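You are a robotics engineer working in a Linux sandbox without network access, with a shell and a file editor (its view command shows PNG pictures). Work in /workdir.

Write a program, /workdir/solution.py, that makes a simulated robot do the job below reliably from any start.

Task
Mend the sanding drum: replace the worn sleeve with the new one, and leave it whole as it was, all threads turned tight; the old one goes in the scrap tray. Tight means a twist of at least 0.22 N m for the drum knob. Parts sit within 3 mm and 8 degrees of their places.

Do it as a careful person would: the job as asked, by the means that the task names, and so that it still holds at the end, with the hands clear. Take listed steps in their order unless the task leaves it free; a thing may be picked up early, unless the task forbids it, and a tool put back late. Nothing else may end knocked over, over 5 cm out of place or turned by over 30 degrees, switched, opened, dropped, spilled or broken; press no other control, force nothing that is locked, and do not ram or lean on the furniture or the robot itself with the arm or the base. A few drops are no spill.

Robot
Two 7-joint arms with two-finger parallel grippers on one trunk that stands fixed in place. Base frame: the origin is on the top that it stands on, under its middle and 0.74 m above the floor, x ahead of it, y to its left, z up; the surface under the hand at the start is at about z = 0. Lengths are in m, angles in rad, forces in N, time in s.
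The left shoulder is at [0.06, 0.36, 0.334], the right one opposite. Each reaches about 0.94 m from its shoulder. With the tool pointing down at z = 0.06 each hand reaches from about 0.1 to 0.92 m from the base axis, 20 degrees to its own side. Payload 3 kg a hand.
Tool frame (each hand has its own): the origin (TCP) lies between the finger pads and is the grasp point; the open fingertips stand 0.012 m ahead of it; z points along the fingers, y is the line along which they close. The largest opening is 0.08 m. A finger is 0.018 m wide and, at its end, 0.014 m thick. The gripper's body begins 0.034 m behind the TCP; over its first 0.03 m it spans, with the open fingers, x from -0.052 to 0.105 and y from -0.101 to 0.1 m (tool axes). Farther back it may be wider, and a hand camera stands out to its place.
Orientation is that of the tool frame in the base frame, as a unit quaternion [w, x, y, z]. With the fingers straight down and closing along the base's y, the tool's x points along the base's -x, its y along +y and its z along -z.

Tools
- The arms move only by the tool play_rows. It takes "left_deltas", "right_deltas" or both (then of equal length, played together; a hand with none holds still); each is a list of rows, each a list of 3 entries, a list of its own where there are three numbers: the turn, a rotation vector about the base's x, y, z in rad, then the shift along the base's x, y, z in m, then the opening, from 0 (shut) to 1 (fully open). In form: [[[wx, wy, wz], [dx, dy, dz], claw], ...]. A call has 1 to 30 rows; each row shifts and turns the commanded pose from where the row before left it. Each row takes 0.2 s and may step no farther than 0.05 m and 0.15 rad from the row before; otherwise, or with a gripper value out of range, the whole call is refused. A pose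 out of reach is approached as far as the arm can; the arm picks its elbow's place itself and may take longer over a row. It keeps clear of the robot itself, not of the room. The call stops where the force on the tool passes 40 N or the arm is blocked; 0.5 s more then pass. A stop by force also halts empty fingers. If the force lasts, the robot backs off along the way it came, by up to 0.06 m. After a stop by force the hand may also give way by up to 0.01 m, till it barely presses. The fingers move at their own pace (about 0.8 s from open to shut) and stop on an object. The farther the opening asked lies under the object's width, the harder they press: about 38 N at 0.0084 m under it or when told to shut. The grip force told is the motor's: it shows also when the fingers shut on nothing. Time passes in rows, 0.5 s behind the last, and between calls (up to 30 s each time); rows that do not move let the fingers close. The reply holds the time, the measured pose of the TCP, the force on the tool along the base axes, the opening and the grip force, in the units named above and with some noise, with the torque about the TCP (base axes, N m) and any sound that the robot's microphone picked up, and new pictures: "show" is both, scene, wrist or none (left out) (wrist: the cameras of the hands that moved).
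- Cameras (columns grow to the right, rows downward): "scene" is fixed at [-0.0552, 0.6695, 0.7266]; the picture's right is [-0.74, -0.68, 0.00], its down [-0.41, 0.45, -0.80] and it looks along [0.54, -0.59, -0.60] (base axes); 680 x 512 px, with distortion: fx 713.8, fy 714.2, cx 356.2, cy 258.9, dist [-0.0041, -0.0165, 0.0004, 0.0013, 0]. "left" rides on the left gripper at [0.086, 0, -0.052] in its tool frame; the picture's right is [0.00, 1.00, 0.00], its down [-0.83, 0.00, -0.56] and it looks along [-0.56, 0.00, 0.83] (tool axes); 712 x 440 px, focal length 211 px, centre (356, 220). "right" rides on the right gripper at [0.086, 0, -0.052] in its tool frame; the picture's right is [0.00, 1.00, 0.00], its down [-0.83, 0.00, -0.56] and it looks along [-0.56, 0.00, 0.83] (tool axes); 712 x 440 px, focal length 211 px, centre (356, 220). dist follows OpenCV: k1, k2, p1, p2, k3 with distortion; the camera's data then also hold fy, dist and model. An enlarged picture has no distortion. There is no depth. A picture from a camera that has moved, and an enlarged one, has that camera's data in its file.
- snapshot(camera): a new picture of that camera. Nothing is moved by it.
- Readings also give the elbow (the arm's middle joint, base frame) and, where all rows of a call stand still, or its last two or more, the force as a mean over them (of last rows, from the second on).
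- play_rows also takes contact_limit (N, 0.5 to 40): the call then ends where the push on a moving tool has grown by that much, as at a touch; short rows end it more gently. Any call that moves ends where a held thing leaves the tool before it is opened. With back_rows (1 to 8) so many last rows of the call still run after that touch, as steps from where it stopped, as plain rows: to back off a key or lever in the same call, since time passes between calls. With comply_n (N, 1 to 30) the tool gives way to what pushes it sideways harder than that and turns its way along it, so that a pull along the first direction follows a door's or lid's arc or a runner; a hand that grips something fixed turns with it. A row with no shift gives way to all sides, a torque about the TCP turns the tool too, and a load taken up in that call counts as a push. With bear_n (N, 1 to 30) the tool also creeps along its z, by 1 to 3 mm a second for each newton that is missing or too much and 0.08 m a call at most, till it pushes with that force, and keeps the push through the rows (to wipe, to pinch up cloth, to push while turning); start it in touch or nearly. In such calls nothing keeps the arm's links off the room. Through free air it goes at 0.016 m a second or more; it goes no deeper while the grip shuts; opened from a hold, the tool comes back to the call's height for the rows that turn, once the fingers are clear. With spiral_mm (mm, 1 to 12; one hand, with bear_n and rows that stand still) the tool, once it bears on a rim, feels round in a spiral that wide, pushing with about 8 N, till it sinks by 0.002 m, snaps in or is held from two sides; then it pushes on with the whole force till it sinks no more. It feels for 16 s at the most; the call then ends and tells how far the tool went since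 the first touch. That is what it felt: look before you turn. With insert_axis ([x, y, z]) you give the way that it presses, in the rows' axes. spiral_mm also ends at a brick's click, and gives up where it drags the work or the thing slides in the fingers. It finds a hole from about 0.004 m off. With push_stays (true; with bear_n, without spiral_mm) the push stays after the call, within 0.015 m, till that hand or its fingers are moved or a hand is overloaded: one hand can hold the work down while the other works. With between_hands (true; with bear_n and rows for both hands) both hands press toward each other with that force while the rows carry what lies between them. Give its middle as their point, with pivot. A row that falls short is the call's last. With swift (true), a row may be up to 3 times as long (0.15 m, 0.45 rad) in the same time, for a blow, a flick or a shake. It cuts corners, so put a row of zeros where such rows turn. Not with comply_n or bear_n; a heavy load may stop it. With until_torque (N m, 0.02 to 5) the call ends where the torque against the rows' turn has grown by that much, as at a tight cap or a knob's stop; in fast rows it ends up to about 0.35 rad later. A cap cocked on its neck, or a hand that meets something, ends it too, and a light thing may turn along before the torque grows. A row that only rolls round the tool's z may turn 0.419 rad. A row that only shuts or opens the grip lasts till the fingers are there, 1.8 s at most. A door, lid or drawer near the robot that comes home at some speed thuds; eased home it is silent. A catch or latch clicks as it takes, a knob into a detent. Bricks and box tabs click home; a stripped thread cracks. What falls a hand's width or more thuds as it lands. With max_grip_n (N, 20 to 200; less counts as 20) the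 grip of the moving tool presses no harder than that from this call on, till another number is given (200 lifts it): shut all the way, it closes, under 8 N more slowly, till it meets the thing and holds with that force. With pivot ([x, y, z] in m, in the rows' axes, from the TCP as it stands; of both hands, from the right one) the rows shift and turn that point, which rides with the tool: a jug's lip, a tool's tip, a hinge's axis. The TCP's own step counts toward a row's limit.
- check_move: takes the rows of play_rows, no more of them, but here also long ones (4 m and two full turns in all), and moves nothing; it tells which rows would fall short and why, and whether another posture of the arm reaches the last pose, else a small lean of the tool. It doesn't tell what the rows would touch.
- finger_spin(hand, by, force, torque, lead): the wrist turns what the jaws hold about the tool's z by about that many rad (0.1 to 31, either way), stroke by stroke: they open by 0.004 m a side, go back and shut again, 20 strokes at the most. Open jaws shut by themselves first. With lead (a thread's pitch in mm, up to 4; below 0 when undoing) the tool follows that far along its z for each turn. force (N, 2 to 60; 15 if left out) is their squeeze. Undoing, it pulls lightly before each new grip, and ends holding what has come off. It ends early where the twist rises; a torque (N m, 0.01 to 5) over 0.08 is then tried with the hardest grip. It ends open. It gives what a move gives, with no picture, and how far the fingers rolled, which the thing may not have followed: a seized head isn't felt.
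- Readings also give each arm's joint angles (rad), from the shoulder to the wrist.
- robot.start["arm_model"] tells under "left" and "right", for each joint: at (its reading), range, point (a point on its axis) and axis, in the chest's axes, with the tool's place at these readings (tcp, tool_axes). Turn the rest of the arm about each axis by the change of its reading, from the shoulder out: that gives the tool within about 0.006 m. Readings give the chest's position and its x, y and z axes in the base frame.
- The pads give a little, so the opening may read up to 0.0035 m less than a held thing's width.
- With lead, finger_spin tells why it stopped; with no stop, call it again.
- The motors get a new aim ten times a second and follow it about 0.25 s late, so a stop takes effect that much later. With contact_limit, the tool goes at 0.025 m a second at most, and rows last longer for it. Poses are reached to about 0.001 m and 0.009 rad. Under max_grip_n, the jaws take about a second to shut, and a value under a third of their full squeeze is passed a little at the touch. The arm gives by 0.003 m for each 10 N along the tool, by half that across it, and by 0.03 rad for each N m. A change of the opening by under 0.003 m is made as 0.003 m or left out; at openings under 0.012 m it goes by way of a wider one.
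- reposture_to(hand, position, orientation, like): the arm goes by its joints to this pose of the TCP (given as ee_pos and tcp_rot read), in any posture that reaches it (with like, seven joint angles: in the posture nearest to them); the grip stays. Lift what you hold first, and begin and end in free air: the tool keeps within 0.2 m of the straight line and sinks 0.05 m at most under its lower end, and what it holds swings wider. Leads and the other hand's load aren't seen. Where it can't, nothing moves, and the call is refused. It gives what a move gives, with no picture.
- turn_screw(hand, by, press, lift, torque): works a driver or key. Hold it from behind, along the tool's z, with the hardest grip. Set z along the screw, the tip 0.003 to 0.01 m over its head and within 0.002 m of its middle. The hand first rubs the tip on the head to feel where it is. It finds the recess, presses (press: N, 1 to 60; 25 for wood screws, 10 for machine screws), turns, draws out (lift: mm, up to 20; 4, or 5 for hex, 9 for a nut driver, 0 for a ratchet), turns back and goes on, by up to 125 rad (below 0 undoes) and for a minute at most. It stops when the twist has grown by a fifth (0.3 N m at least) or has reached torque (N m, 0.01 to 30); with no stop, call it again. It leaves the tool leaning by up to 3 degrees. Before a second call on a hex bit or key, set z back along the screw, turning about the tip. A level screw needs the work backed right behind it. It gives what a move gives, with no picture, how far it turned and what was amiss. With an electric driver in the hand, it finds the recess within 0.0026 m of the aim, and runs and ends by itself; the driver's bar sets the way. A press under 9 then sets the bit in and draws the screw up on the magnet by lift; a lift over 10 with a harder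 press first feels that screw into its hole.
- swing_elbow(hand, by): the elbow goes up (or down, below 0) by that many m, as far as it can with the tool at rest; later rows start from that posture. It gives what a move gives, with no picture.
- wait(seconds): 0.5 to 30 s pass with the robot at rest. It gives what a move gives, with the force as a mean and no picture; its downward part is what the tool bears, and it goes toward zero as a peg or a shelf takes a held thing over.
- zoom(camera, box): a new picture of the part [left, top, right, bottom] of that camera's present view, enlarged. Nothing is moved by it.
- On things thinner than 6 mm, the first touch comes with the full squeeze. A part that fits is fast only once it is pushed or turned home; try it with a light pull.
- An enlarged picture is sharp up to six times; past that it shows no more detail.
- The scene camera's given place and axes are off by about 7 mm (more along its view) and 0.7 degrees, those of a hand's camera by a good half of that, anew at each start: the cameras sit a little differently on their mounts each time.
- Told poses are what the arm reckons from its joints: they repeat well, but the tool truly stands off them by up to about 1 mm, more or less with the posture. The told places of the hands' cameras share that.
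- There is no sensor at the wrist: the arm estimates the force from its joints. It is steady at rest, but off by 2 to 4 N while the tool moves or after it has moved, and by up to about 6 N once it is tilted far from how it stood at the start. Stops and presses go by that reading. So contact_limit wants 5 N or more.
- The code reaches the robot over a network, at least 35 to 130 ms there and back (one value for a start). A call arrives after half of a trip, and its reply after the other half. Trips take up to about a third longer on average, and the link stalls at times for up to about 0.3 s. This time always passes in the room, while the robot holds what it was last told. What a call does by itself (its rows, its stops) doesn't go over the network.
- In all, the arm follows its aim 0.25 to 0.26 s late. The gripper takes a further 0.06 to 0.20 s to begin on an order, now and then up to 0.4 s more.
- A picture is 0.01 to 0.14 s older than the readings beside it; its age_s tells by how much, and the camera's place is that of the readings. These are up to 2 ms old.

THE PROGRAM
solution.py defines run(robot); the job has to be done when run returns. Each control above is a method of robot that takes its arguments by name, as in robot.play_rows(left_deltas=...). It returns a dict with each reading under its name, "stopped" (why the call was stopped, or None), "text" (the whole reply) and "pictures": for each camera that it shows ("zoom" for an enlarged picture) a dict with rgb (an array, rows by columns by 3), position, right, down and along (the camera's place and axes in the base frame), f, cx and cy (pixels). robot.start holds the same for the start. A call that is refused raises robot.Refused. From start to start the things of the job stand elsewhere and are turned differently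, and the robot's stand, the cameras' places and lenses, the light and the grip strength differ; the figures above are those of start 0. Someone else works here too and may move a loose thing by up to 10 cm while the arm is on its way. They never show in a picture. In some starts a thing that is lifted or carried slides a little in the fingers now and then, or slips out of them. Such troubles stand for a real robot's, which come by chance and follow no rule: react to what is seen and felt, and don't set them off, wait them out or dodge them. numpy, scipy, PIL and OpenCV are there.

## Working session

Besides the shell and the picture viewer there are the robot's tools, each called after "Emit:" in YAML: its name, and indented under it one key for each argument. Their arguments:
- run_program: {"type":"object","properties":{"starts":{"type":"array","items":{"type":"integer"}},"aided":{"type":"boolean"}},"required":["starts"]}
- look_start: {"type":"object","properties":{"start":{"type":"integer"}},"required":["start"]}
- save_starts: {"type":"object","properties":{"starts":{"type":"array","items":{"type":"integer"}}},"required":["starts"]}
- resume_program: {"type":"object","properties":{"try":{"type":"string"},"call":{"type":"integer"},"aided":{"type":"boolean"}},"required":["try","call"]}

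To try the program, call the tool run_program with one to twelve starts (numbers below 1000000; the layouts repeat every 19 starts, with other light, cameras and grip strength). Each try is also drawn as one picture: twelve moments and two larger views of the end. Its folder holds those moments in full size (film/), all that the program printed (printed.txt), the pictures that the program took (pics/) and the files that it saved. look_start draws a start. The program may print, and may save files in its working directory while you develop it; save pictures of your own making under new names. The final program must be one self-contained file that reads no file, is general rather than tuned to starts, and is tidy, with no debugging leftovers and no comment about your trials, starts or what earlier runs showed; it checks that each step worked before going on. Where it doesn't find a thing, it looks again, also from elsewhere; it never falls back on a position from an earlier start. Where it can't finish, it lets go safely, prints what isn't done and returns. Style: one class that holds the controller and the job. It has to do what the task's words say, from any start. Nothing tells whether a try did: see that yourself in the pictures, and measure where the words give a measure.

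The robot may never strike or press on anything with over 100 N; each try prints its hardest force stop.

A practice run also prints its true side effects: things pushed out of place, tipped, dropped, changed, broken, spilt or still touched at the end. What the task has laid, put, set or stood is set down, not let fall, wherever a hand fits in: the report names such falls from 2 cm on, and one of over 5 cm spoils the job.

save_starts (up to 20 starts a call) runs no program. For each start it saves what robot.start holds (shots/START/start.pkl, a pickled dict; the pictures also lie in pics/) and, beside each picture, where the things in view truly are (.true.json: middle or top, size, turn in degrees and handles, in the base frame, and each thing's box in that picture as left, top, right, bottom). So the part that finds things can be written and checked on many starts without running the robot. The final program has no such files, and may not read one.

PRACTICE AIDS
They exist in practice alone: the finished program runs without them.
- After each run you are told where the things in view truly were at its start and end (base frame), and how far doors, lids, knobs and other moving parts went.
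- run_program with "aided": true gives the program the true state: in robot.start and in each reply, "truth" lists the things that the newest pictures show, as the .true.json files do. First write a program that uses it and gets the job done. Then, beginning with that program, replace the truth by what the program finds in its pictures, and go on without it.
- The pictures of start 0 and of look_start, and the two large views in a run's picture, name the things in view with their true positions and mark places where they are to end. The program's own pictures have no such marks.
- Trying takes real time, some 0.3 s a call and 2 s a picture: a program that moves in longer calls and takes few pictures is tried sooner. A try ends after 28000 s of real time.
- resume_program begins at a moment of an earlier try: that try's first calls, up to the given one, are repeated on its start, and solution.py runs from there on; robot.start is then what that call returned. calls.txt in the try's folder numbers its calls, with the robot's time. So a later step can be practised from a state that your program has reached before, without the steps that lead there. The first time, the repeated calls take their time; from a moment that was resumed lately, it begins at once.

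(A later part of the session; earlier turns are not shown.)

```bash
cd /workdir && sed -n 420,820p solution.py
```

```text
        self.travel(tools[costs.argmin()])

    def go_look(self, target, offset, heading=None):
        """Go where the target lies at that offset in the tool frame, turned to the heading if there is room."""
        heading = yaw(self.tool()) if heading is None else heading
        rotations = attitudes(headings(24, heading), np.arange(-0.6, 0.61, 0.2))
        tools = frame(target - rotations @ offset, rotations)
        self.go_to_best(tools, 4 * (np.pi - tilt(tools)) + 0.6 * np.abs(wrap(yaw(tools) - heading)))

    def rest(self):
        """Take the working hand out to its own side."""
        x, y = self.shoulder(self.hand)
        self.go_to_best(frame([x + 0.19, y + 0.28 * SIDE[self.hand], 0.26], attitudes(headings(12), [0])), 0)

    def use(self, hand):
        if hand != self.hand:
            self.rest()
            self.hand = hand

    # ------------------------------------------------------------------ pictures

    @staticmethod
    def as_view(picture, shift):
        """A picture with the place and projection matrix of its camera, moved by shift."""
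        f = picture['f']
        lens = np.array([[f, 0, picture['cx'] - 0.5], [0, f, picture['cy'] - 0.5], [0, 0, 1]])
        axes = np.array([picture['right'], picture['down'], picture['along']])
        return SimpleNamespace(rgb=np.asarray(picture['rgb'], np.float32), lens=lens @ axes @ shift[:3, :3].T,
                               eye=apply(shift, np.array(picture['position'])))

    def picture(self, box=None):
        """A new view from the working hand's camera: the whole, or the box enlarged."""
        if box is None:
            picture = self.call('snapshot', camera=self.hand)['pictures'][self.hand]
        else:
            picture = self.call('zoom', camera=self.hand, box=box)['pictures']['zoom']
        return self.as_view(picture, self.tool() @ self.mount[self.hand] @ np.linalg.inv(self.tool()))

    @staticmethod
    def project(view, points):
        rays = (points - view.eye) @ view.lens.T
        return rays[..., :2] / np.maximum(rays[..., 2:], 1e-3)

    @staticmethod
    def tint(rgb, blur=0.7, floor=8):
        """Log ratios of red and of blue to green, and log brightness."""
        red, green, blue = np.moveaxis(np.log(cv2.GaussianBlur(rgb, (0, 0), blur) + floor), -1, 0)
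        return np.stack([red - green, blue - green, green], -1)

    def coloured(self, name, view):
        """Which pixels have the thing's colour, judged against the wood of the table."""
        red, blue, light = np.moveaxis(self.tint(view.rgb) - self.wood[self.hand], -1, 0)
        green, slate = (red < -0.42) & (blue < 0.15), (red < -0.27) & (blue > 0.33) & (light < 0.3)
        grey = (red < -0.06) & (blue > 0.12) & ~green & ~slate
        orange = (red > 0.2) & (red + 0.6 * blue < 0.33) | (blue < -0.2) & (light > 0)     # yellower in full light
        return {KNOB: orange, DISC: grey & (light > -0.55), WORN: (np.abs(red) < 0.14) & (np.abs(blue) < 0.25),
                NEW: red + 0.6 * blue > 0.33, SPINDLE: light < -0.5, LEAFLET: grey | orange,
                BASE: grey & (light < 0.1), TRAY: green, BOARD: slate}[name]

    def close_up(self, target, radius):
        """Zoom in on a ball round the target; None if that is out of the picture."""
        camera, middle = self.camera[self.hand], apply(np.linalg.inv(self.tool()), target)
        size = camera.rgb.shape[1::-1]
        spot = self.project(camera, middle)
        if np.any(spot < 15) or np.any(spot + 15 > size):
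            return None
        rim = self.project(camera, middle + radius * headings(12)[:, 0] @ righting(unit(middle - camera.eye)))
        box = np.clip([rim.min(axis=0) - 4, rim.max(axis=0) + 4], 0, size)
        return self.face(self.picture(box.astype(int).ravel().tolist()), target, radius)

    def face(self, view, target, radius):
        """Warp a view to look straight at the target, and index its edges by place and direction."""
        along = unit(target - view.eye)
        right = unit(np.cross(view.lens[1], along))
        f, half = SCALE * np.linalg.norm(target - view.eye), int(radius * SCALE)
        lens = np.array([[f, 0, half], [0, f, half], [0, 0, 1]]) @ [right, np.cross(along, right), along]
        rgb = cv2.warpPerspective(view.rgb, lens @ np.linalg.inv(view.lens), (2 * half, 2 * half),
                                  borderMode=cv2.BORDER_REPLICATE)
        tint = self.tint(rgb, blur=1.2, floor=25)
        du, dv = (cv2.Sobel(tint, cv2.CV_32F, i, 1 - i) * [150, 150, 200] for i in (1, 0))
        v, u = np.nonzero(cv2.Canny(du.astype(np.int16), dv.astype(np.int16), 10, 20, L2gradient=True))
        course = 8 * np.exp(1j * np.angle(-np.sum((du[v, u] + 1j * dv[v, u]) ** 2, axis=1)))
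        edges = np.vstack([np.c_[u, v, course.real, course.imag], [-99, -99, 0, 0]])
        return SimpleNamespace(rgb=rgb, lens=lens, eye=view.eye, edges=cKDTree(edges))

    @staticmethod
    def outline(name, eye):
        """Points and directions of the part's edges that show from the eye, all in the part's frame."""
        angle = np.linspace(0, 2 * np.pi, 120, endpoint=False)
        outward = np.c_[np.cos(angle), np.sin(angle), 0 * angle]
        pieces = []
        for radius, lobe, low, high, ring in PARTS[name].prisms:
            wall = outward * (radius + lobe * np.cos(6 * angle))[:, None]
            along = unit(np.roll(wall, -1, 0) - np.roll(wall, 1, 0))
            front = np.sum(np.cross(along, Z) * (eye - wall), axis=1) > 0
            for z, shows in ((high, eye[2] > high), (low, eye[2] < low)):
                pieces.append(np.c_[wall + Z * z, along][front | shows][::1 + int(0.02 / radius)])
                if shows:
                    pieces.append(np.c_[outward * ring + Z * z, np.cross(Z, outward)][::1 + int(0.03 / ring)])
            for point in wall[front != np.roll(front, 1)]:
                pieces += [np.r_[point + Z * z, Z][None] for z in np.arange(low + 0.001, high, 0.002)]
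        points, tangents = np.hsplit(np.vstack(pieces), 2)
        rays = points[:, None] + unit(eye - points)[:, None] * np.arange(0.001, 0.08, 0.002)[:, None]
        distance, bearing = np.hypot(rays[..., 0], rays[..., 1]), np.arctan2(rays[..., 1], rays[..., 0])
        hidden = np.zeros(len(points), bool)
        for radius, lobe, low, high, _ in PARTS[name].prisms:
            inside = distance < radius + lobe * np.cos(6 * bearing) - 0.0003
            hidden |= np.any(inside & (rays[..., 2] > low) & (rays[..., 2] < high), axis=1)
        return points[~hidden], tangents[~hidden]

    def fit(self, view, name, guess, shift, lean):
        """Score (0 to 1) and pose, near the guess, at which the part's outline lies best on the view's edges."""
        spread = np.r_[shift, shift, min(shift, 0.004), lean, lean, 0.3 * (name == KNOB)]

        def posed(steps):
            steps = steps * spread
            rotations = guess[:3, :3] @ turn(steps[:, 3:] * (X + Y)) @ turn(steps[:, 3:] * Z)
            return frame(guess[:3, 3] + steps[:, :3], rotations)

        def pixels(steps, points):
            return self.project(view, apply(posed(steps), points))

        def visible(steps):
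            return self.outline(name, apply(np.linalg.inv(posed(steps)[0]), view.eye))

        def match(steps, points, tangents, reach):
            at = pixels(steps, points)
            along = unit(pixels(steps, points + 1e-4 * tangents) - at) @ [1, 1j]
            key = np.dstack([at, 8 * (along ** 2).real, 8 * (along ** 2).imag])
            gap, index = view.edges.query(key, distance_upper_bound=3 * reach)
            normal = np.dstack([-along.imag, along.real])
            miss = np.sum((view.edges.data[index % view.edges.n, :2] - at) * normal, axis=2)
            return np.exp(-0.5 * (gap / reach) ** 2), miss, normal

        def best(steps, weight, count):
            return steps[np.argsort(0.004 * np.sum(steps ** 2, axis=1) - weight.mean(axis=1))[:count]]

        steps = self.random.normal(size=(1500, 6)) * np.linspace(0, 1.3, 1500)[:, None]
        points, tangents = visible(steps[:1])
        few = 1 + len(points) // 50
        steps = best(steps, match(steps, points[::few], tangents[::few], 7)[0], 30)
        for reach, count in zip((10, 7, 7, 5, 4, 3, 3, 2.5, 2.5, 2.5), (30, 30, 20, 12, 8, 4, 2, 1, 1, 1)):
            weight, miss, normal = match(steps, points, tangents, reach)
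            at = pixels(steps, points)
            slope = np.dstack([np.sum((pixels(steps + nudge, points) - at) * normal, axis=2) / 0.01
                               for nudge in 0.01 * np.eye(6)])
            weighted = np.swapaxes(slope * weight[..., None], 1, 2)
            pull = weighted @ miss[..., None] - 10 * steps[..., None]
            steps = steps + np.linalg.solve(weighted @ slope + 10 * np.eye(6), pull)[..., 0]
            steps = best(steps, match(steps, points, tangents, reach)[0], count)
            if count <= 4:
                points, tangents = visible(steps[:1])
        area = np.zeros(view.rgb.shape[:2], np.uint8)
        cv2.fillConvexPoly(area, cv2.convexHull(pixels(steps, points)[0].astype(np.int32)), 1)
        own_colour = np.sum(self.coloured(name, view) * area) > PARTS[name].hue * area.sum()
        tracked_tube = name in (WORN, NEW) and (name == self.held or name in self.parts)    # may be seen end on
        return match(steps, points, tangents, 2.5)[0].mean() * (own_colour or tracked_tube), posed(steps)[0]

    def best_fit(self, name, guesses, shift, lean):
        """Zoom in on where the part is guessed to be; score and pose of the best fit there."""
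        view = self.close_up(guesses[0][:3, 3], self.size(name) + 0.004 + 3 * shift)
        if view is None:
            return 0, None
        fits = [self.fit(view, name, guess, shift, lean) for guess in guesses]
        for wider in (1, 2):
            score, pose = max(fits, key=first)
            if score < SURE:
                fits.append(self.fit(view, name, pose if wider == 1 else guesses[0], 0.004 * wider, 0.1))
        return max(fits, key=first)

    def sight(self, name, guess, shift=0.004, lean=0.05, least=LIKELY):
        """The part's pose near the guess, or None if it isn't there."""
        score, pose = self.best_fit(name, [guess], shift, lean)
        return pose if score > least else None

    # ------------------------------------------------------------------ the map of the table

    def on_map(self, view, image, height):
        """The image as it falls on a level plane; NaN where the view doesn't reach."""
        u, v = np.moveaxis(self.project(view, MAP + Z * height).astype(np.float32), -1, 0)
        return cv2.remap(image.astype(np.float32), u, v, cv2.INTER_NEAREST, borderValue=(np.nan,) * 3)

    def printed(self, view):
        """Map cells at which the view shows the leaflet, whose pictures are not the things themselves."""
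        if LEAFLET not in self.fixtures:
            return np.zeros(MAP.shape[:2], bool)
        to_face = np.linalg.inv(self.leaflet_face())
        eye, cells = apply(to_face, view.eye), apply(to_face, MAP)
        hit = eye + (cells - eye) * eye[1] / np.maximum(eye[1] - cells[..., 1:2], 1e-6)
        return (cells[..., 1] < 0) & (np.abs(hit[..., 0]) < 0.225) & (hit[..., 2] < 0.32)

    @staticmethod
    def contrast(marks, length, width, heading, band=0.016, open_back=False):
        """For each map cell: how much fuller of marks a rectangle's border is there than the band round it."""
        count = int((np.hypot(length, width) / 2 + band) / CELL)
        span = np.arange(-count, count + 1) * CELL
        x, y = np.meshgrid(span, span, indexing='ij')
        local = (x + 1j * y) * np.exp(-1j * heading)
        along, across = np.abs(local.real) - length / 2, np.abs(local.imag) - width / 2
        out = np.maximum(along, across)
        border, ring = (out <= 0) & (out > -1.5 * band), (out > 0) & (out <= band)
        ends, sides = ring & (along > across), ring & (along <= across) & ~(open_back & (local.imag < 0))
        kernel = border / border.sum() - (ends / ends.sum() + sides / sides.sum()) / 2
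        return cv2.filter2D(marks, -1, kernel, borderType=cv2.BORDER_REPLICATE)

    def map_fixtures(self, views, names=FIXTURES):
        """Note where each fixture is that the views show well; tells which ones those were."""
        seen = []
        for name in names:
            length, width, height = FIXTURES[name]
            layers = np.array([self.on_map(view, self.coloured(name, view), 0.75 * height) for view in views])
            if name != LEAFLET:
                layers[[self.printed(view) for view in views] & np.isfinite(layers)] = 0
            marks = (np.nansum(layers, axis=0) + 0.005) / (np.isfinite(layers).sum(axis=0) + 0.01)
            near = np.linalg.norm(MAP - self.fixtures[name][:3, 3], axis=2) < 0.16 if name in self.fixtures else 1
            found = []
            for heading in np.radians(np.arange(60, 121, 3) if name == LEAFLET else np.arange(0, 180, 5)):
                score = self.contrast(marks, length, width, heading, open_back=name == LEAFLET) * near
                cell = np.unravel_index(score.argmax(), score.shape)
                found.append((score[cell], frame(MAP[cell], turn(Z * heading))))
            score, pose = max(found, key=first)
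            if score > (0.6 if name in self.fixtures else 0.4):
                self.fixtures[name] = pose
                seen.append(name)
        return seen

    def blobs(self, name, view):
        """The likeliest places of a loose part in the view."""
        marks = self.coloured(name, view).astype(np.float32)
        if name == WORN:
            light = self.tint(view.rgb, blur=0.5)[..., 2].copy()
            rough = cv2.blur(np.abs(light - cv2.medianBlur(light, 5)), (5, 5))
            marks *= np.clip(rough / 0.04, 0, 1) ** 2
        marks = np.nan_to_num(self.on_map(view, marks, 0.02)) * ~self.printed(view)
        score = self.contrast(marks, 0.04, 0.04, 0, band=0.03)
        weights = marks / np.linalg.norm(MAP - view.eye, axis=2) ** 3 + 1e-9
        for _ in range(3):
            if score.max() < 0.15:
                return
            point = MAP[np.unravel_index(score.argmax(), score.shape)]
            for _ in range(3):
                near = np.linalg.norm(MAP - point, axis=2) < 1.6 * self.size(name)
                point = np.average(MAP[near], axis=0, weights=weights[near])
                score[near] = 0
            yield point + Z * 0.02

    def fit_on_table(self, name, eye, point, lies):
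        """Best fit of a part that lies at one of these tilts where the line of sight through the point comes down."""
        guesses = []
        for lie in lies:
            for rotation in headings(10 if np.sin(lie) > 0.1 else 1) @ turn(Y * lie):
                height = self.foot(name, rotation) + 0.004
                guesses.append(frame(eye + (point - eye) * (height - eye[2]) / (point[2] - eye[2]), rotation))
        return self.best_fit(name, guesses, 0.008, 0.15)

    # ------------------------------------------------------------------ finding parts

    @staticmethod
    def on_drum(pose):
        return pose[2, 3] > 0.075

    def seated(self, name):
        return abs(self.parts[name][2, 3] - PARTS[name].seat) < 0.01

    def note(self, name, pose):
        """Remember where a part is. What sits on the drum moves together."""
        if name != KNOB and pose[2, 2] < -0.5:
            pose = pose @ frame(0 * Z, DOWN)
        if tilt(pose) < 0.07:
            pose = frame(pose[:3, 3], righting(pose[:3, 2]) @ pose[:3, :3])
        self.parts[name] = raised(pose, max(0, self.foot(name, pose) - pose[2, 3]))
        if self.on_drum(pose) and tilt(pose) < 0.07:
            self.parts.setdefault(SPINDLE, frame(Z * PARTS[SPINDLE].seat))
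            for other in filter(self.on_drum, self.parts.values()):
                other[:2, 3] = pose[:2, 3]

    def see(self, name):
        """Look at a part where it is thought to be, and return its pose."""
        pose = self.sight(name, self.parts[name])
        if pose is None:
            error = self.failure(self.tool(), f'the {name} was not where it was expected')
            self.search(name)
            raise error
        self.note(name, pose)
        return self.parts[name]

    def search_drum(self, name, heading):
        """Look whether the part sits on the drum, home or perched higher up, wherever that now stands."""
        if any(self.seated(other) and PARTS[other].seat >= PARTS[name].seat for other in self.parts.keys() - {SPINDLE}):
            return None
        self.go_look(self.fixtures[BASE][:3, 3], [0.02, 0, 0.27], heading)
        self.map_fixtures([self.picture()], [BASE])
        base, offset = self.fixtures[BASE], [0.06 if self.held else 0.02, 0, 0.1]
        self.go_look(base[:3, 3] + Z * STUD_TOP, offset, heading)
        home = [raised(base, PARTS[name].seat + lift) for lift in (0, 0.007)]
        perched = [base @ frame(0 * Z, way) @ frame([aside, 0, height], turn(Y * lean))
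                   for aside, height, lean in PARTS[name].perches for way in headings(10 if lean else 1)]
        fits = [self.best_fit(name, guesses, 0.008, 0.1) for guesses in (home, perched) if guesses]
        score, pose = max(fits, key=first)
        if score < FOUND:
            return None
        if tilt(pose) < 0.1:
            return pose
        # A leaning outline can match other edges by chance, so a second view must agree.
        self.go_look(base[:3, 3] + Z * STUD_TOP, offset, yaw(self.tool()) + 1.5 * self.random.choice([-1, 1]))
        return self.sight(name, pose, 0.005, 0.1, least=FOUND)

    def search_table(self, name, target, heading):
        """Look whether the part lies anywhere in view from over the target; a second view must agree."""
        self.go_look(np.array([*target, 0]), [-0.03, 0, 0.26], heading)
        view, heading = self.picture(), yaw(self.tool())
        self.map_fixtures([view], [BASE, TRAY, BOARD])
        points, rests = list(self.blobs(name, view)), [lie for lie, _ in PARTS[name].rests]
        fits = [self.fit_on_table(name, view.eye, point, rests) for point in points]
        if all(score < SURE for score, _ in fits):
            propped = np.arange(0.4, rests[-1] - 0.2, 0.4)
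            fits = [max(fit, self.fit_on_table(name, view.eye, point, propped), key=first)
                    for fit, point in zip(fits, points) if fit[0]]
        for score, pose in sorted(fits, key=first, reverse=True):
            if score > MAYBE and self.off_spindle(pose) > 0.03:
                self.go_look(pose[:3, 3], [0, 0, 0.19], heading + 1.5 * self.random.choice([-1, 1]))
                pose = self.sight(name, pose, 0.005, 0.1, least=FOUND)
                if pose is not None and pose[2, 3] - self.foot(name, pose) < 0.025:
                    return pose
        return None

    def drum_axis(self):
        """The point of the table under the spindle."""
        return self.parts.get(SPINDLE, self.fixtures[BASE])[:3, 3] * (X + Y)

    def off_spindle(self, pose):
        return np.linalg.norm((pose[:3, 3] - self.drum_axis())[:2])

    def search(self, name):
        """Look for a part from one place after another, beginning near the hand."""
        away = int(self.off_spindle(self.parts.pop(name, self.tool())) > 0.04)
        here, drum = self.tool()[:2, 3], self.fixtures[BASE][:2, 3]
        looks = [partial(self.search_drum, name, heading) for heading in (0, 1.3, -1.3)]
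        if PARTS[name].rests:
            places = [(here, 0), (here, 1.5), (here, -1.5), (drum + [0.1, 0.3], 0.5), (drum + [0.1, -0.3], -0.5),
                      (drum - [0.15, 0], 2.2), (drum - [0.15, 0], -2.2)]
            table = [partial(self.search_table, name, *place) for place in places]
            looks = table[:away] + looks[:1] + table[away:3] + looks[1:] + table[3:]
        for look in looks:
            try:
                pose = look()
            except (RuntimeError, self.robot.Refused):
                continue
            if pose is not None:
                return self.note(name, pose)
        raise RuntimeError(f'the {name} is nowhere to be seen')

    def calibrate(self):
        """Find how the working hand's camera truly sits, from the bearings of the mounted knob."""
        hand, face = self.hand, Z * PARTS[KNOB].prisms[0][3]
        top = np.r_[self.parts[KNOB][:2, 3], PARTS[KNOB].seat] + face
        bearing = np.angle((top[:2] - self.shoulder(hand)) @ [1, 1j])
        self.mount[hand] = np.eye(4)
        pose, to_tool, seen = self.parts[KNOB], [], []
        for heading, offset in ((-1.3, (0.08, 0, 0.09)), (-1.3, (0, 0, 0.045)), (0, (0.05, 0.07, 0.08)),
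                                (0, (0.08, 0, 0.05)), (1.3, (0.05, -0.07, 0.08)), (1.3, (0, 0, 0.045))):
            self.go_look(top, offset, bearing + heading)
            pose = self.sight(KNOB, pose, shift=0.008)
            if pose is None:
                raise RuntimeError('the knob went out of sight')
            to_tool.append(np.linalg.inv(self.tool()))
            seen.append(apply(to_tool[-1] @ pose, face))
        to_tool, seen, eye = np.array(to_tool), np.array(seen), self.camera[hand].eye

        def mount(values):
            return frame(eye + values[:3], turn(values[3:6])) @ frame(-eye)

        def misses(values):
            rays = unit(seen - eye) @ mount(values)[:3, :3].T
            aside = np.cross(rays, apply(to_tool, top + np.r_[values[6:], 0]) - eye - values[:3])
            return np.r_[aside.ravel() / 0.0002, values[:3] / 0.005, values[3:6] / 0.008]

        result = least_squares(misses, np.zeros(8), x_scale=0.001)
        if np.abs(result.fun).max() > 6:
            raise RuntimeError('the views of the knob do not agree')
        self.mount[hand] = mount(result.x)
        self.parts[KNOB][:3, 3] = top + np.r_[result.x[6:], 0] - face
        self.see(KNOB)

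    # ------------------------------------------------------------------ planning

    def tip_heights(self, name, tools):
        """How high the fingertips stand over what the part lies on."""
        pose = self.parts[name]
        return apply(tools, HAND[:8, :3])[..., 2].min(axis=1, initial=1) - pose[2, 3] + self.foot(name, pose)

    def grasps(self, name, leans):
        """Tool poses that take the part, and the part's pose in each with the grasped end up."""
        pose = self.parts[name]
        lying, by_hub = abs(pose[2, 2]) < 0.6, name == KNOB and tilt(pose) > 2
        if abs(pose[2, 2]) < 0.995:
            rolls = turn(np.outer((0, -0.25, 0.25) if lying else [0], pose[:3, 2]))
            turns = np.vstack(rolls[:, None] @ headings(12 if name == KNOB else 2, np.arctan2(pose[1, 2], pose[0, 2])))
        else:
            turns = headings(24, yaw(pose) + (name != KNOB) * self.whim(0.1))
        rotations = attitudes(turns, leans)
```

```bash
cd /workdir && sed -n 820,1207p solution.py
```

```text
        rotations = attitudes(turns, leans)
        tools, holds = [], []
        for end in [pose] if name == KNOB else [pose, pose @ frame(0 * Z, DOWN)]:
            ahead = rotations[by_hub | (rotations[:, :, 2] @ end[:3, 2] < 0.35)]
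            tools.append(frame(apply(end, (-Z if by_hub else Z) * PARTS[name].grasp) + Z * 0.005 * lying, ahead))
            tools[-1][:, 2, 3] += np.maximum(0.001 - self.tip_heights(name, tools[-1]), 0)
            holds.append(np.linalg.inv(tools[-1]) @ end)
        return np.vstack(tools), np.vstack(holds)

    @staticmethod
    def unsteadiness(name, holds):
        """How likely the part is to shift as the fingers shut: 0 where they meet it squarely."""
        closing = holds[:, 1, :3]
        on_lobes = np.cos(3 * np.arctan2(closing[:, 1], closing[:, 0])) ** 2 * (name == KNOB)
        return 8 * np.abs(closing[:, 2]) + 1.5 * on_lobes

    def spots(self, hand, place):
        """Points to set a part down on, and a price for each."""
        drum = self.drum_axis()
        if place == DRUM:
            return drum[None], np.zeros(1)
        if place == TRAY:
            points = apply(self.fixtures[TRAY], grid((-0.025, 0, 0.025), (-0.012, 0, 0.012), [TRAY_FLOOR]))
            prices = np.zeros(len(points))
        else:
            points = grid(np.arange(0.15, 0.56, 0.03), drum[1] + np.arange(-0.42, 0.43, 0.03), [0])
            reach = {side: np.linalg.norm(points[:, :2] - self.shoulder(side), axis=1) for side in SIDE}
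            prices = 5 * np.linalg.norm(points - drum, axis=1) + 15 * np.maximum(points[:, 0] - 0.45, 0)
            prices += 15 * np.maximum(0.35 - np.minimum(*reach.values()), 0)
            prices += BARRED * (self.in_tray(points) | (reach[hand] < 0.34) | (reach[hand] > 0.72))
        room = self.gaps(hand, points + Z * 0.015).min(axis=0)
        prices += 3 * np.exp((0.03 - room) / 0.025) + BARRED * (room < 0.03)
        best = np.argsort(prices)[:12]
        return points[best], prices[best]

    def entry(self, name, place):
        """Height from which a part is lowered to its place."""
        return STUD_TOP + 0.008 + self.foot(name, np.eye(3)) - PARTS[name].seat if place == DRUM else 0.03

    def placement(self, hand, name, hold, goal, limit=BARRED):
        """The cheapest way to set down a part so held: at its goal, or else nearer upright on the table."""
        best = SimpleNamespace(cost=limit, place=None)
        upright = righting(DOWN @ hold[:3, 2]) @ DOWN @ hold[:3, :3]
        for place in dict.fromkeys([goal, TABLE]):
            if place == DRUM and name != KNOB and hold[2, 2] > -0.8:
                continue
            spots, spot_prices = self.spots(hand, place)
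            lies = np.unique(np.outer(PARTS[name].rests, [-1, 1])) if place != DRUM else [0]
            for lie in sorted(lies, key=abs):
                rotation = turn(Y * lie) @ upright
                ends = next(rest for rest, most in PARTS[name].rests if abs(lie) <= most)
                price = 10 * (place != goal) + 12 * ends * (place == TABLE) + 10 * abs(abs(lie) - ends)
                height = PARTS[name].seat if place == DRUM else self.foot(name, rotation)
                lowest = apply(frame(Z * height, rotation) @ np.linalg.inv(hold), HAND[:, :3])[:, 2] - HAND[:, 3]
                if price + spot_prices.min() < best.cost and lowest.min() + spots[0, 2] > 0:
                    poses = frame((spots + Z * height)[:, None], headings(16) @ rotation).reshape(-1, 4, 4)
                    descent = max(HOVER, self.entry(name, place) + SAG)
                    costs = self.rate_descent(hand, poses @ np.linalg.inv(hold), descent)[0]
                    costs += price + np.repeat(spot_prices, 16)
                    if costs.min() < best.cost:
                        best = SimpleNamespace(cost=costs.min(), place=place, pose=poses[costs.argmin()])
        return best

    def plan_carry(self, name, goal):
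        """The hand and grasp that suit both taking the part and setting it down; None if there are none."""
        tools, holds = self.grasps(name, np.arange(-1, 1.01, 0.1))
        skew = np.pi - tilt(holds)
        blinding = (name in (WORN, NEW)) & (holds[:, 0, 2] < -0.9)      # a sleeve that points at the camera
        lift = max(HOVER + 0.04 * self.seated(name), CRUISE - self.parts[name][2, 3])
        least, plan = BARRED, None
        for hand in sorted(SIDE, key=lambda side: side != self.hand):
            costs = self.rate_descent(hand, tools, lift)[0]
            costs += 1.5 * (skew > 0.05) + skew * (8 if name == DISC else 1) + self.unsteadiness(name, holds)
            costs += 0.6 * (hand != self.hand) + 6 * blinding
            tried = set()
            for index in np.argsort(costs):
                kind = tuple(holds[index, :3, 2].round(2))
                if costs[index] < least and kind not in tried:
                    tried.add(kind)
                    way = self.placement(hand, name, holds[index], goal, least - costs[index])
                    if way.place:
                        least, plan = costs[index] + way.cost, (hand, tools[index])
        return plan

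    def plan_spin(self, way):
        """The hand and grasp that leave the wrist most room to turn the knob that way."""
        tools, holds = self.grasps(KNOB, [0])
        options = []
        for hand in SIDE:
            costs, joints = self.rate_descent(hand, tools, HOVER)
            wrist = np.mean(self.arms[hand]['range'][6]) + 1.55 * way * SIDE[hand]
            costs += np.abs(joints[:, 6] - wrist) + 5 * np.maximum(joints[:, 3] - 2.7, 0) + 0.8 * (hand != self.hand)
            costs += 4 * self.unsteadiness(KNOB, holds)
            options.append((costs.min(), hand, tools[costs.argmin()]))
        cost, hand, grasp = min(options, key=first)
        if cost >= BARRED:
            raise RuntimeError('there is no way to reach the knob')
        return hand, grasp

    def plan_nudge(self, name):
        """The hand, start pose and stroke with which one open finger pushes the part toward more room."""
        pose = self.parts[name]
        middle, rims = pose[:3, 3], apply(pose, self.rims(name))
        rotations = attitudes(headings(12, self.whim(0.2)), np.arange(-0.8, 0.81, 0.2))
        least, plan = BARRED, None
        for hand, way, side in product(SIDE, headings(12, self.whim(0.2))[:, 0], (-1, 1)):
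            behind = middle + way * (np.min((rims - middle) @ way) - 0.016)
            tools = frame(behind - rotations @ [0, side * 0.036, 0.012], rotations)
            tools[:, 2, 3] += 0.002 - self.tip_heights(name, tools)
            costs = self.rate_descent(hand, tools, CRUISE)[0]
            del self.parts[name]
            for share in (0.3, 0.65, 1):
                costs += self.rate(hand, frame(way * share * NUDGE) @ tools)[0]
                costs += BARRED * (self.gaps(hand, rims + way * share * NUDGE + Z * 0.004).min() < 0)
            end = middle + way * NUDGE
            room = min(self.gaps(hand, end + Z * 0.06).min(), end[0] - 0.08)
            costs += 100 * max(0.12 - room, 0)
            self.parts[name] = pose
            if costs.min() < least:
                least, plan = costs.min(), (hand, tools[costs.argmin()], way * NUDGE)
        return plan

    # ------------------------------------------------------------------ handling

    def take(self, name, hand, grasp):
        """Go down round the part, looking at it over and at the grasp, and shut the fingers."""
        self.use(hand)
        self.grip(OPENING)
        self.travel(raised(grasp, HOVER))
        for _ in range(2):
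            before = self.parts[name].copy()
            after = self.see(name)
            swing = angles(after[:3, :3] @ before[:3, :3].T)[2]
            if abs(swing) > 0.55:
                raise RuntimeError(f'the {name} has been turned')
            grasp = frame(after[:3, 3], turn(Z * swing)) @ frame(-before[:3, 3]) @ grasp
            above = raised(grasp, self.tool()[2, 3] - grasp[2, 3])
            if above[2, 3] - grasp[2, 3] > 0.02:
                self.move(above)
            self.settle(grasp, touch=7)
            if np.linalg.norm(self.tool()[:3, 3] - grasp[:3, 3]) > 0.004:
                raise self.failure(grasp, f'something is in the way to the {name}')
        self.grip(0, max_grip_n=PARTS[name].squeeze)
        if not 0.014 < self.width() < 0.048:
            self.grip(OPENING)
            raise self.failure(grasp, f'the fingers missed the {name}')
        self.held, self.hold = name, np.linalg.inv(self.tool()) @ self.parts.pop(name)
        if name != KNOB and np.linalg.inv(self.hold)[2, 3] < 0:
            self.hold = self.hold @ frame(0 * Z, DOWN)

    def nudge(self, hand, start, stroke):
        """Go down behind a part, push lightly and go up again."""
        self.use(hand)
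        self.grip(OPENING)
        self.travel(raised(start, HOVER))
        if not self.settle(start, touch=7):
            self.move(frame(stroke) @ start, touch=6)
        self.rise(HOVER)

    def look_at_hold(self):
        """See how the part now sits in the fingers; tells whether it showed."""
        tool = self.tool()
        score, pose = self.best_fit(self.held, [tool @ self.hold], 0.003, 0.08)
        if score < FOUND:       # it may have slid down and swung between the pads
            slipped = [tool @ frame(0 * Z, turn(Y * swing)) @ self.hold @ frame(-Z * slide)
                       for swing, slide in product((0, -0.25, 0.25, -0.5, 0.5), (0, 0.75 * SAG))]
            score, pose = max((score, pose), self.best_fit(self.held, slipped, 0.006, 0.1), key=first)
        if score > LIKELY:
            self.hold = np.linalg.inv(tool) @ pose
        return score > LIKELY

    def look_at_place(self, name, place):
        """See where the drum or the tray stands now."""
        if place == TRAY:
            for aside in (0, 0.16, -0.16):      # the held part may hide what is straight ahead
                self.go_look(self.fixtures[TRAY][:3, 3], [0.03, aside, 0.25])
                if self.map_fixtures([self.picture()], [TRAY]):
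                    return
            raise RuntimeError('the tray is not to be seen')
        if place == DRUM:
            top = DISC if name == KNOB else SPINDLE
            if top not in self.parts:
                self.search(top)
            self.go_look(self.drum_axis() + Z * STUD_TOP, [0.08, 0, 0.095])
            self.see(top)

    def lower(self, name, place, height):
        """Lower the held part by touch until its middle is at that height."""
        if place == DRUM:
            leeway = 0.01 if name == KNOB else 0.003
        else:
            leeway = min(0.004 + 0.003 * self.setbacks, SAG)

        def short():
            return (self.tool() @ self.hold)[2, 3] - height

        def press(force, beyond):
            return self.move(raised(self.tool(), -short() - beyond), touch=force)

        touched = press(9, 0.006) if place == DRUM else press(6, 0.018)
        if place == DRUM and touched and short() > leeway:
            self.play([(0 * Z, 0 * Z)] * 3, bear_n=10, spiral_mm=4, insert_axis=[0, 0, -1])
            touched = short() < leeway or press(12, 0.006)
        if not touched or short() > leeway + 0.003:
            raise self.failure(self.tool(), f'the {name} did not come to rest on the {place}')

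    def release(self):
        """Open, go up and see where the part was left."""
        name, self.held = self.held, None
        self.parts[name] = self.tool() @ self.hold
        self.grip(OPENING)
        self.move(raised(self.tool(), HOVER))
        self.see(name)

    def put(self, goal):
        """Set the held part down at its goal, or on the table for a better grasp."""
        name = self.held
        way = self.placement(self.hand, name, self.hold, goal)
        if way.place in (DRUM, TRAY):
            self.look_at_place(name, way.place)
            way = self.placement(self.hand, name, self.hold, way.place)
        if way.place is None:
            raise RuntimeError(f'there is no way to set the {name} down')
        above, axis = raised(way.pose, self.entry(name, way.place)), self.hold[:3, 2]
        self.travel(raised(above, SAG) @ np.linalg.inv(self.hold))
        if not self.look_at_hold() and way.place == DRUM:
            return self.put(TABLE)
        if self.hold[:3, 2] @ axis < np.cos(0.3):
            raise RuntimeError(f'the {name} has swung in the fingers')
        now = self.tool() @ self.hold
        rotation = righting(now[:3, 2]) @ now[:3, :3] if tilt(above) < 0.01 else now[:3, :3]
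        self.settle(frame(above[:3, 3], rotation) @ np.linalg.inv(self.hold))
        self.lower(name, way.place, way.pose[2, 3])
        self.release()
        self.setbacks += way.place != goal and tilt(self.parts[name]) > 1

    def pull_free(self):
        """Ease the knob out of the thread's mouth, where strokes would drag the drum round; tells whether it came."""
        for _ in range(6):
            if not self.move(raised(self.tool(), 0.012), touch=6):
                return True
            self.play([(Z * 0.1, 0 * Z)] * 3, until_torque=0.1)
        return not self.move(raised(self.tool(), 0.012), touch=6)

    def spin_knob(self, way):
        """Take the knob and turn it a run of strokes on (1) or off (-1); tells why the run stopped."""
        self.take(KNOB, *self.plan_spin(way))
        if way < 0 and (self.tool() @ self.hold)[2, 3] > PARTS[KNOB].seat + 0.005 and self.pull_free():
            return ''
        options = {'force': 15, 'torque': TIGHT} if way > 0 else {'force': 40}
        stopped = self.call('finger_spin', hand=self.hand, by=31 * way, lead=PITCH_MM * way, **options)['stopped'] or ''
        if 'still held' not in stopped:
            self.release()
        return stopped

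    # ------------------------------------------------------------------ the job

    def in_tray(self, points):
        local = np.abs(apply(np.linalg.inv(self.fixtures[TRAY]), points))
        return np.all(local[..., :2] < np.divide(FIXTURES[TRAY][:2], 2), axis=-1)

    def arrived(self, name, goal):
        pose = self.parts[name]
        if goal == DRUM:
            leeway = 0.016 if name == KNOB else 0.003
            return tilt(pose) < 0.1 and -0.003 < pose[2, 3] - PARTS[name].seat < leeway
        if goal == TRAY:
            return self.in_tray(apply(pose, self.rims(name) * 0.8)).all() and pose[2, 3] - self.foot(name, pose) < 0.01
        return not self.on_drum(pose)

    def survey(self, hand):
        """Map the table with this hand's camera, find the drum and calibrate the camera on it."""
        self.use(hand)
        views = []
        for y in (0.06, -0.05, -0.16):
            stray = self.random.normal(0, 0.01 * min(self.setbacks, 4), 3) * (X + Y)
            self.travel(frame([0.29, SIDE[hand] * y, 0.27] + stray, DOWN))
            views.append(self.picture())
        ahead = (np.abs(MAP[..., 0] - 0.3) < 0.2) & (np.abs(MAP[..., 1]) < 0.5)
        tints = np.vstack([self.on_map(view, self.tint(view.rgb), 0)[ahead] for view in views])
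        self.wood[hand] = np.nanmedian(tints, axis=0)
        self.map_fixtures(views)
        for name in (LEAFLET, BASE, TRAY):
            if name not in self.fixtures:
                raise RuntimeError(f'the {name} is not to be seen')
        for name in (KNOB, DISC, WORN, SPINDLE):
            self.parts[name] = raised(self.fixtures[BASE], PARTS[name].seat)
        self.search(KNOB)
        self.calibrate()
        return True

    def find(self, name):
        if name not in self.parts:
            self.search(name)
        return True

    def make_room(self, name):
        """For a part that can't be taken: move its nearest loose neighbour away, or nudge it and look anew."""
        middle = self.parts[name][:3, 3]
        gaps = {other: np.linalg.norm(pose[:3, 3] - middle) for other, pose in self.parts.items()
                if other != name and not self.seated(other) and not self.in_tray(pose[:3, 3])}
        for other in sorted(gaps, key=gaps.get):
            plan = gaps[other] < 0.13 and self.plan_carry(other, TABLE)
            if plan:
                return self.take(other, *plan)
        if not self.on_drum(self.parts[name]) and (plan := self.plan_nudge(name)):
            self.nudge(*plan)
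        self.search(name)
        raise RuntimeError(f'there is no way to take the {name}')

    def bring(self, name, goal):
        """Do the next thing that gets the part to its goal; tells whether it is there."""
        if not self.held:
            self.find(name)
            if self.arrived(name, goal):
                return True
            if name == KNOB and self.arrived(KNOB, DRUM):
                self.spin_knob(-1)
            elif plan := self.plan_carry(name, goal):
                self.take(name, *plan)
            else:
                self.make_room(name)
        if self.held:
            self.put(goal if self.held == name else TABLE)
        return False

    def tighten(self):
        """Screw the knob on; it is done when it takes the full twist and sits down on the disc."""
        if not self.bring(KNOB, DRUM) or 'torque asked' not in self.spin_knob(1):
            return False
        if self.parts[KNOB][2, 3] - PARTS[KNOB].seat > 0.003:
            self.spin_knob(-1)
            raise RuntimeError('the knob went tight before it was down')
        return True

    def check_scrap(self):
        """See that the worn sleeve is still in the tray."""
        if not self.held and WORN in self.parts:
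            self.look_at_place(WORN, TRAY)
            self.go_look(self.parts[WORN][:3, 3], [0, 0, 0.14])
            self.see(WORN)
        return self.bring(WORN, TRAY)

    def clear_hands(self):
        """Set down what is still held and take the hand out of the way."""
        if self.held and self.setbacks < 3:
            self.put(TABLE)
        elif self.held:
            self.move(raised(self.tool(), -self.tool()[2, 3]), touch=6)
            self.release()
        self.rest()
        return True

    def persist(self, step):
        """Repeat a step until it tells that it is done; tells whether it got there."""
        self.setbacks, self.failed = 0, {hand: [] for hand in SIDE}
        for _ in range(ROUNDS):
            try:
                if step():
                    return True
            except Exception as error:      # whatever went wrong, the hands must still end up clear
                self.setbacks += 1
                print('Setback:', error)
        return False

    def mend(self):
        steps = [
            ('survey the table with the left hand', partial(self.survey, 'left')),
            ('survey the table with the right hand', partial(self.survey, 'right')),
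            ('find the new sleeve', partial(self.find, NEW)),
            ('take off the knob', partial(self.bring, KNOB, TABLE)),
            ('take off the clamp disc', partial(self.bring, DISC, TABLE)),
            ('put the worn sleeve in the scrap tray', partial(self.bring, WORN, TRAY)),
            ('fit the new sleeve', partial(self.bring, NEW, DRUM)),
            ('fit the clamp disc', partial(self.bring, DISC, DRUM)),
            ('screw the knob tight', self.tighten),
            ('check the scrap tray', self.check_scrap),
        ]
        while steps and self.persist(steps[0][1]):
            steps.pop(0)
        undone = [title for title, _ in steps]
        if not self.persist(self.clear_hands):
            undone.append('take the hands clear')
        print('Not done: ' + '; '.join(undone) if undone else 'The drum is mended.')


def run(robot):
    DrumMender(robot).mend()
```

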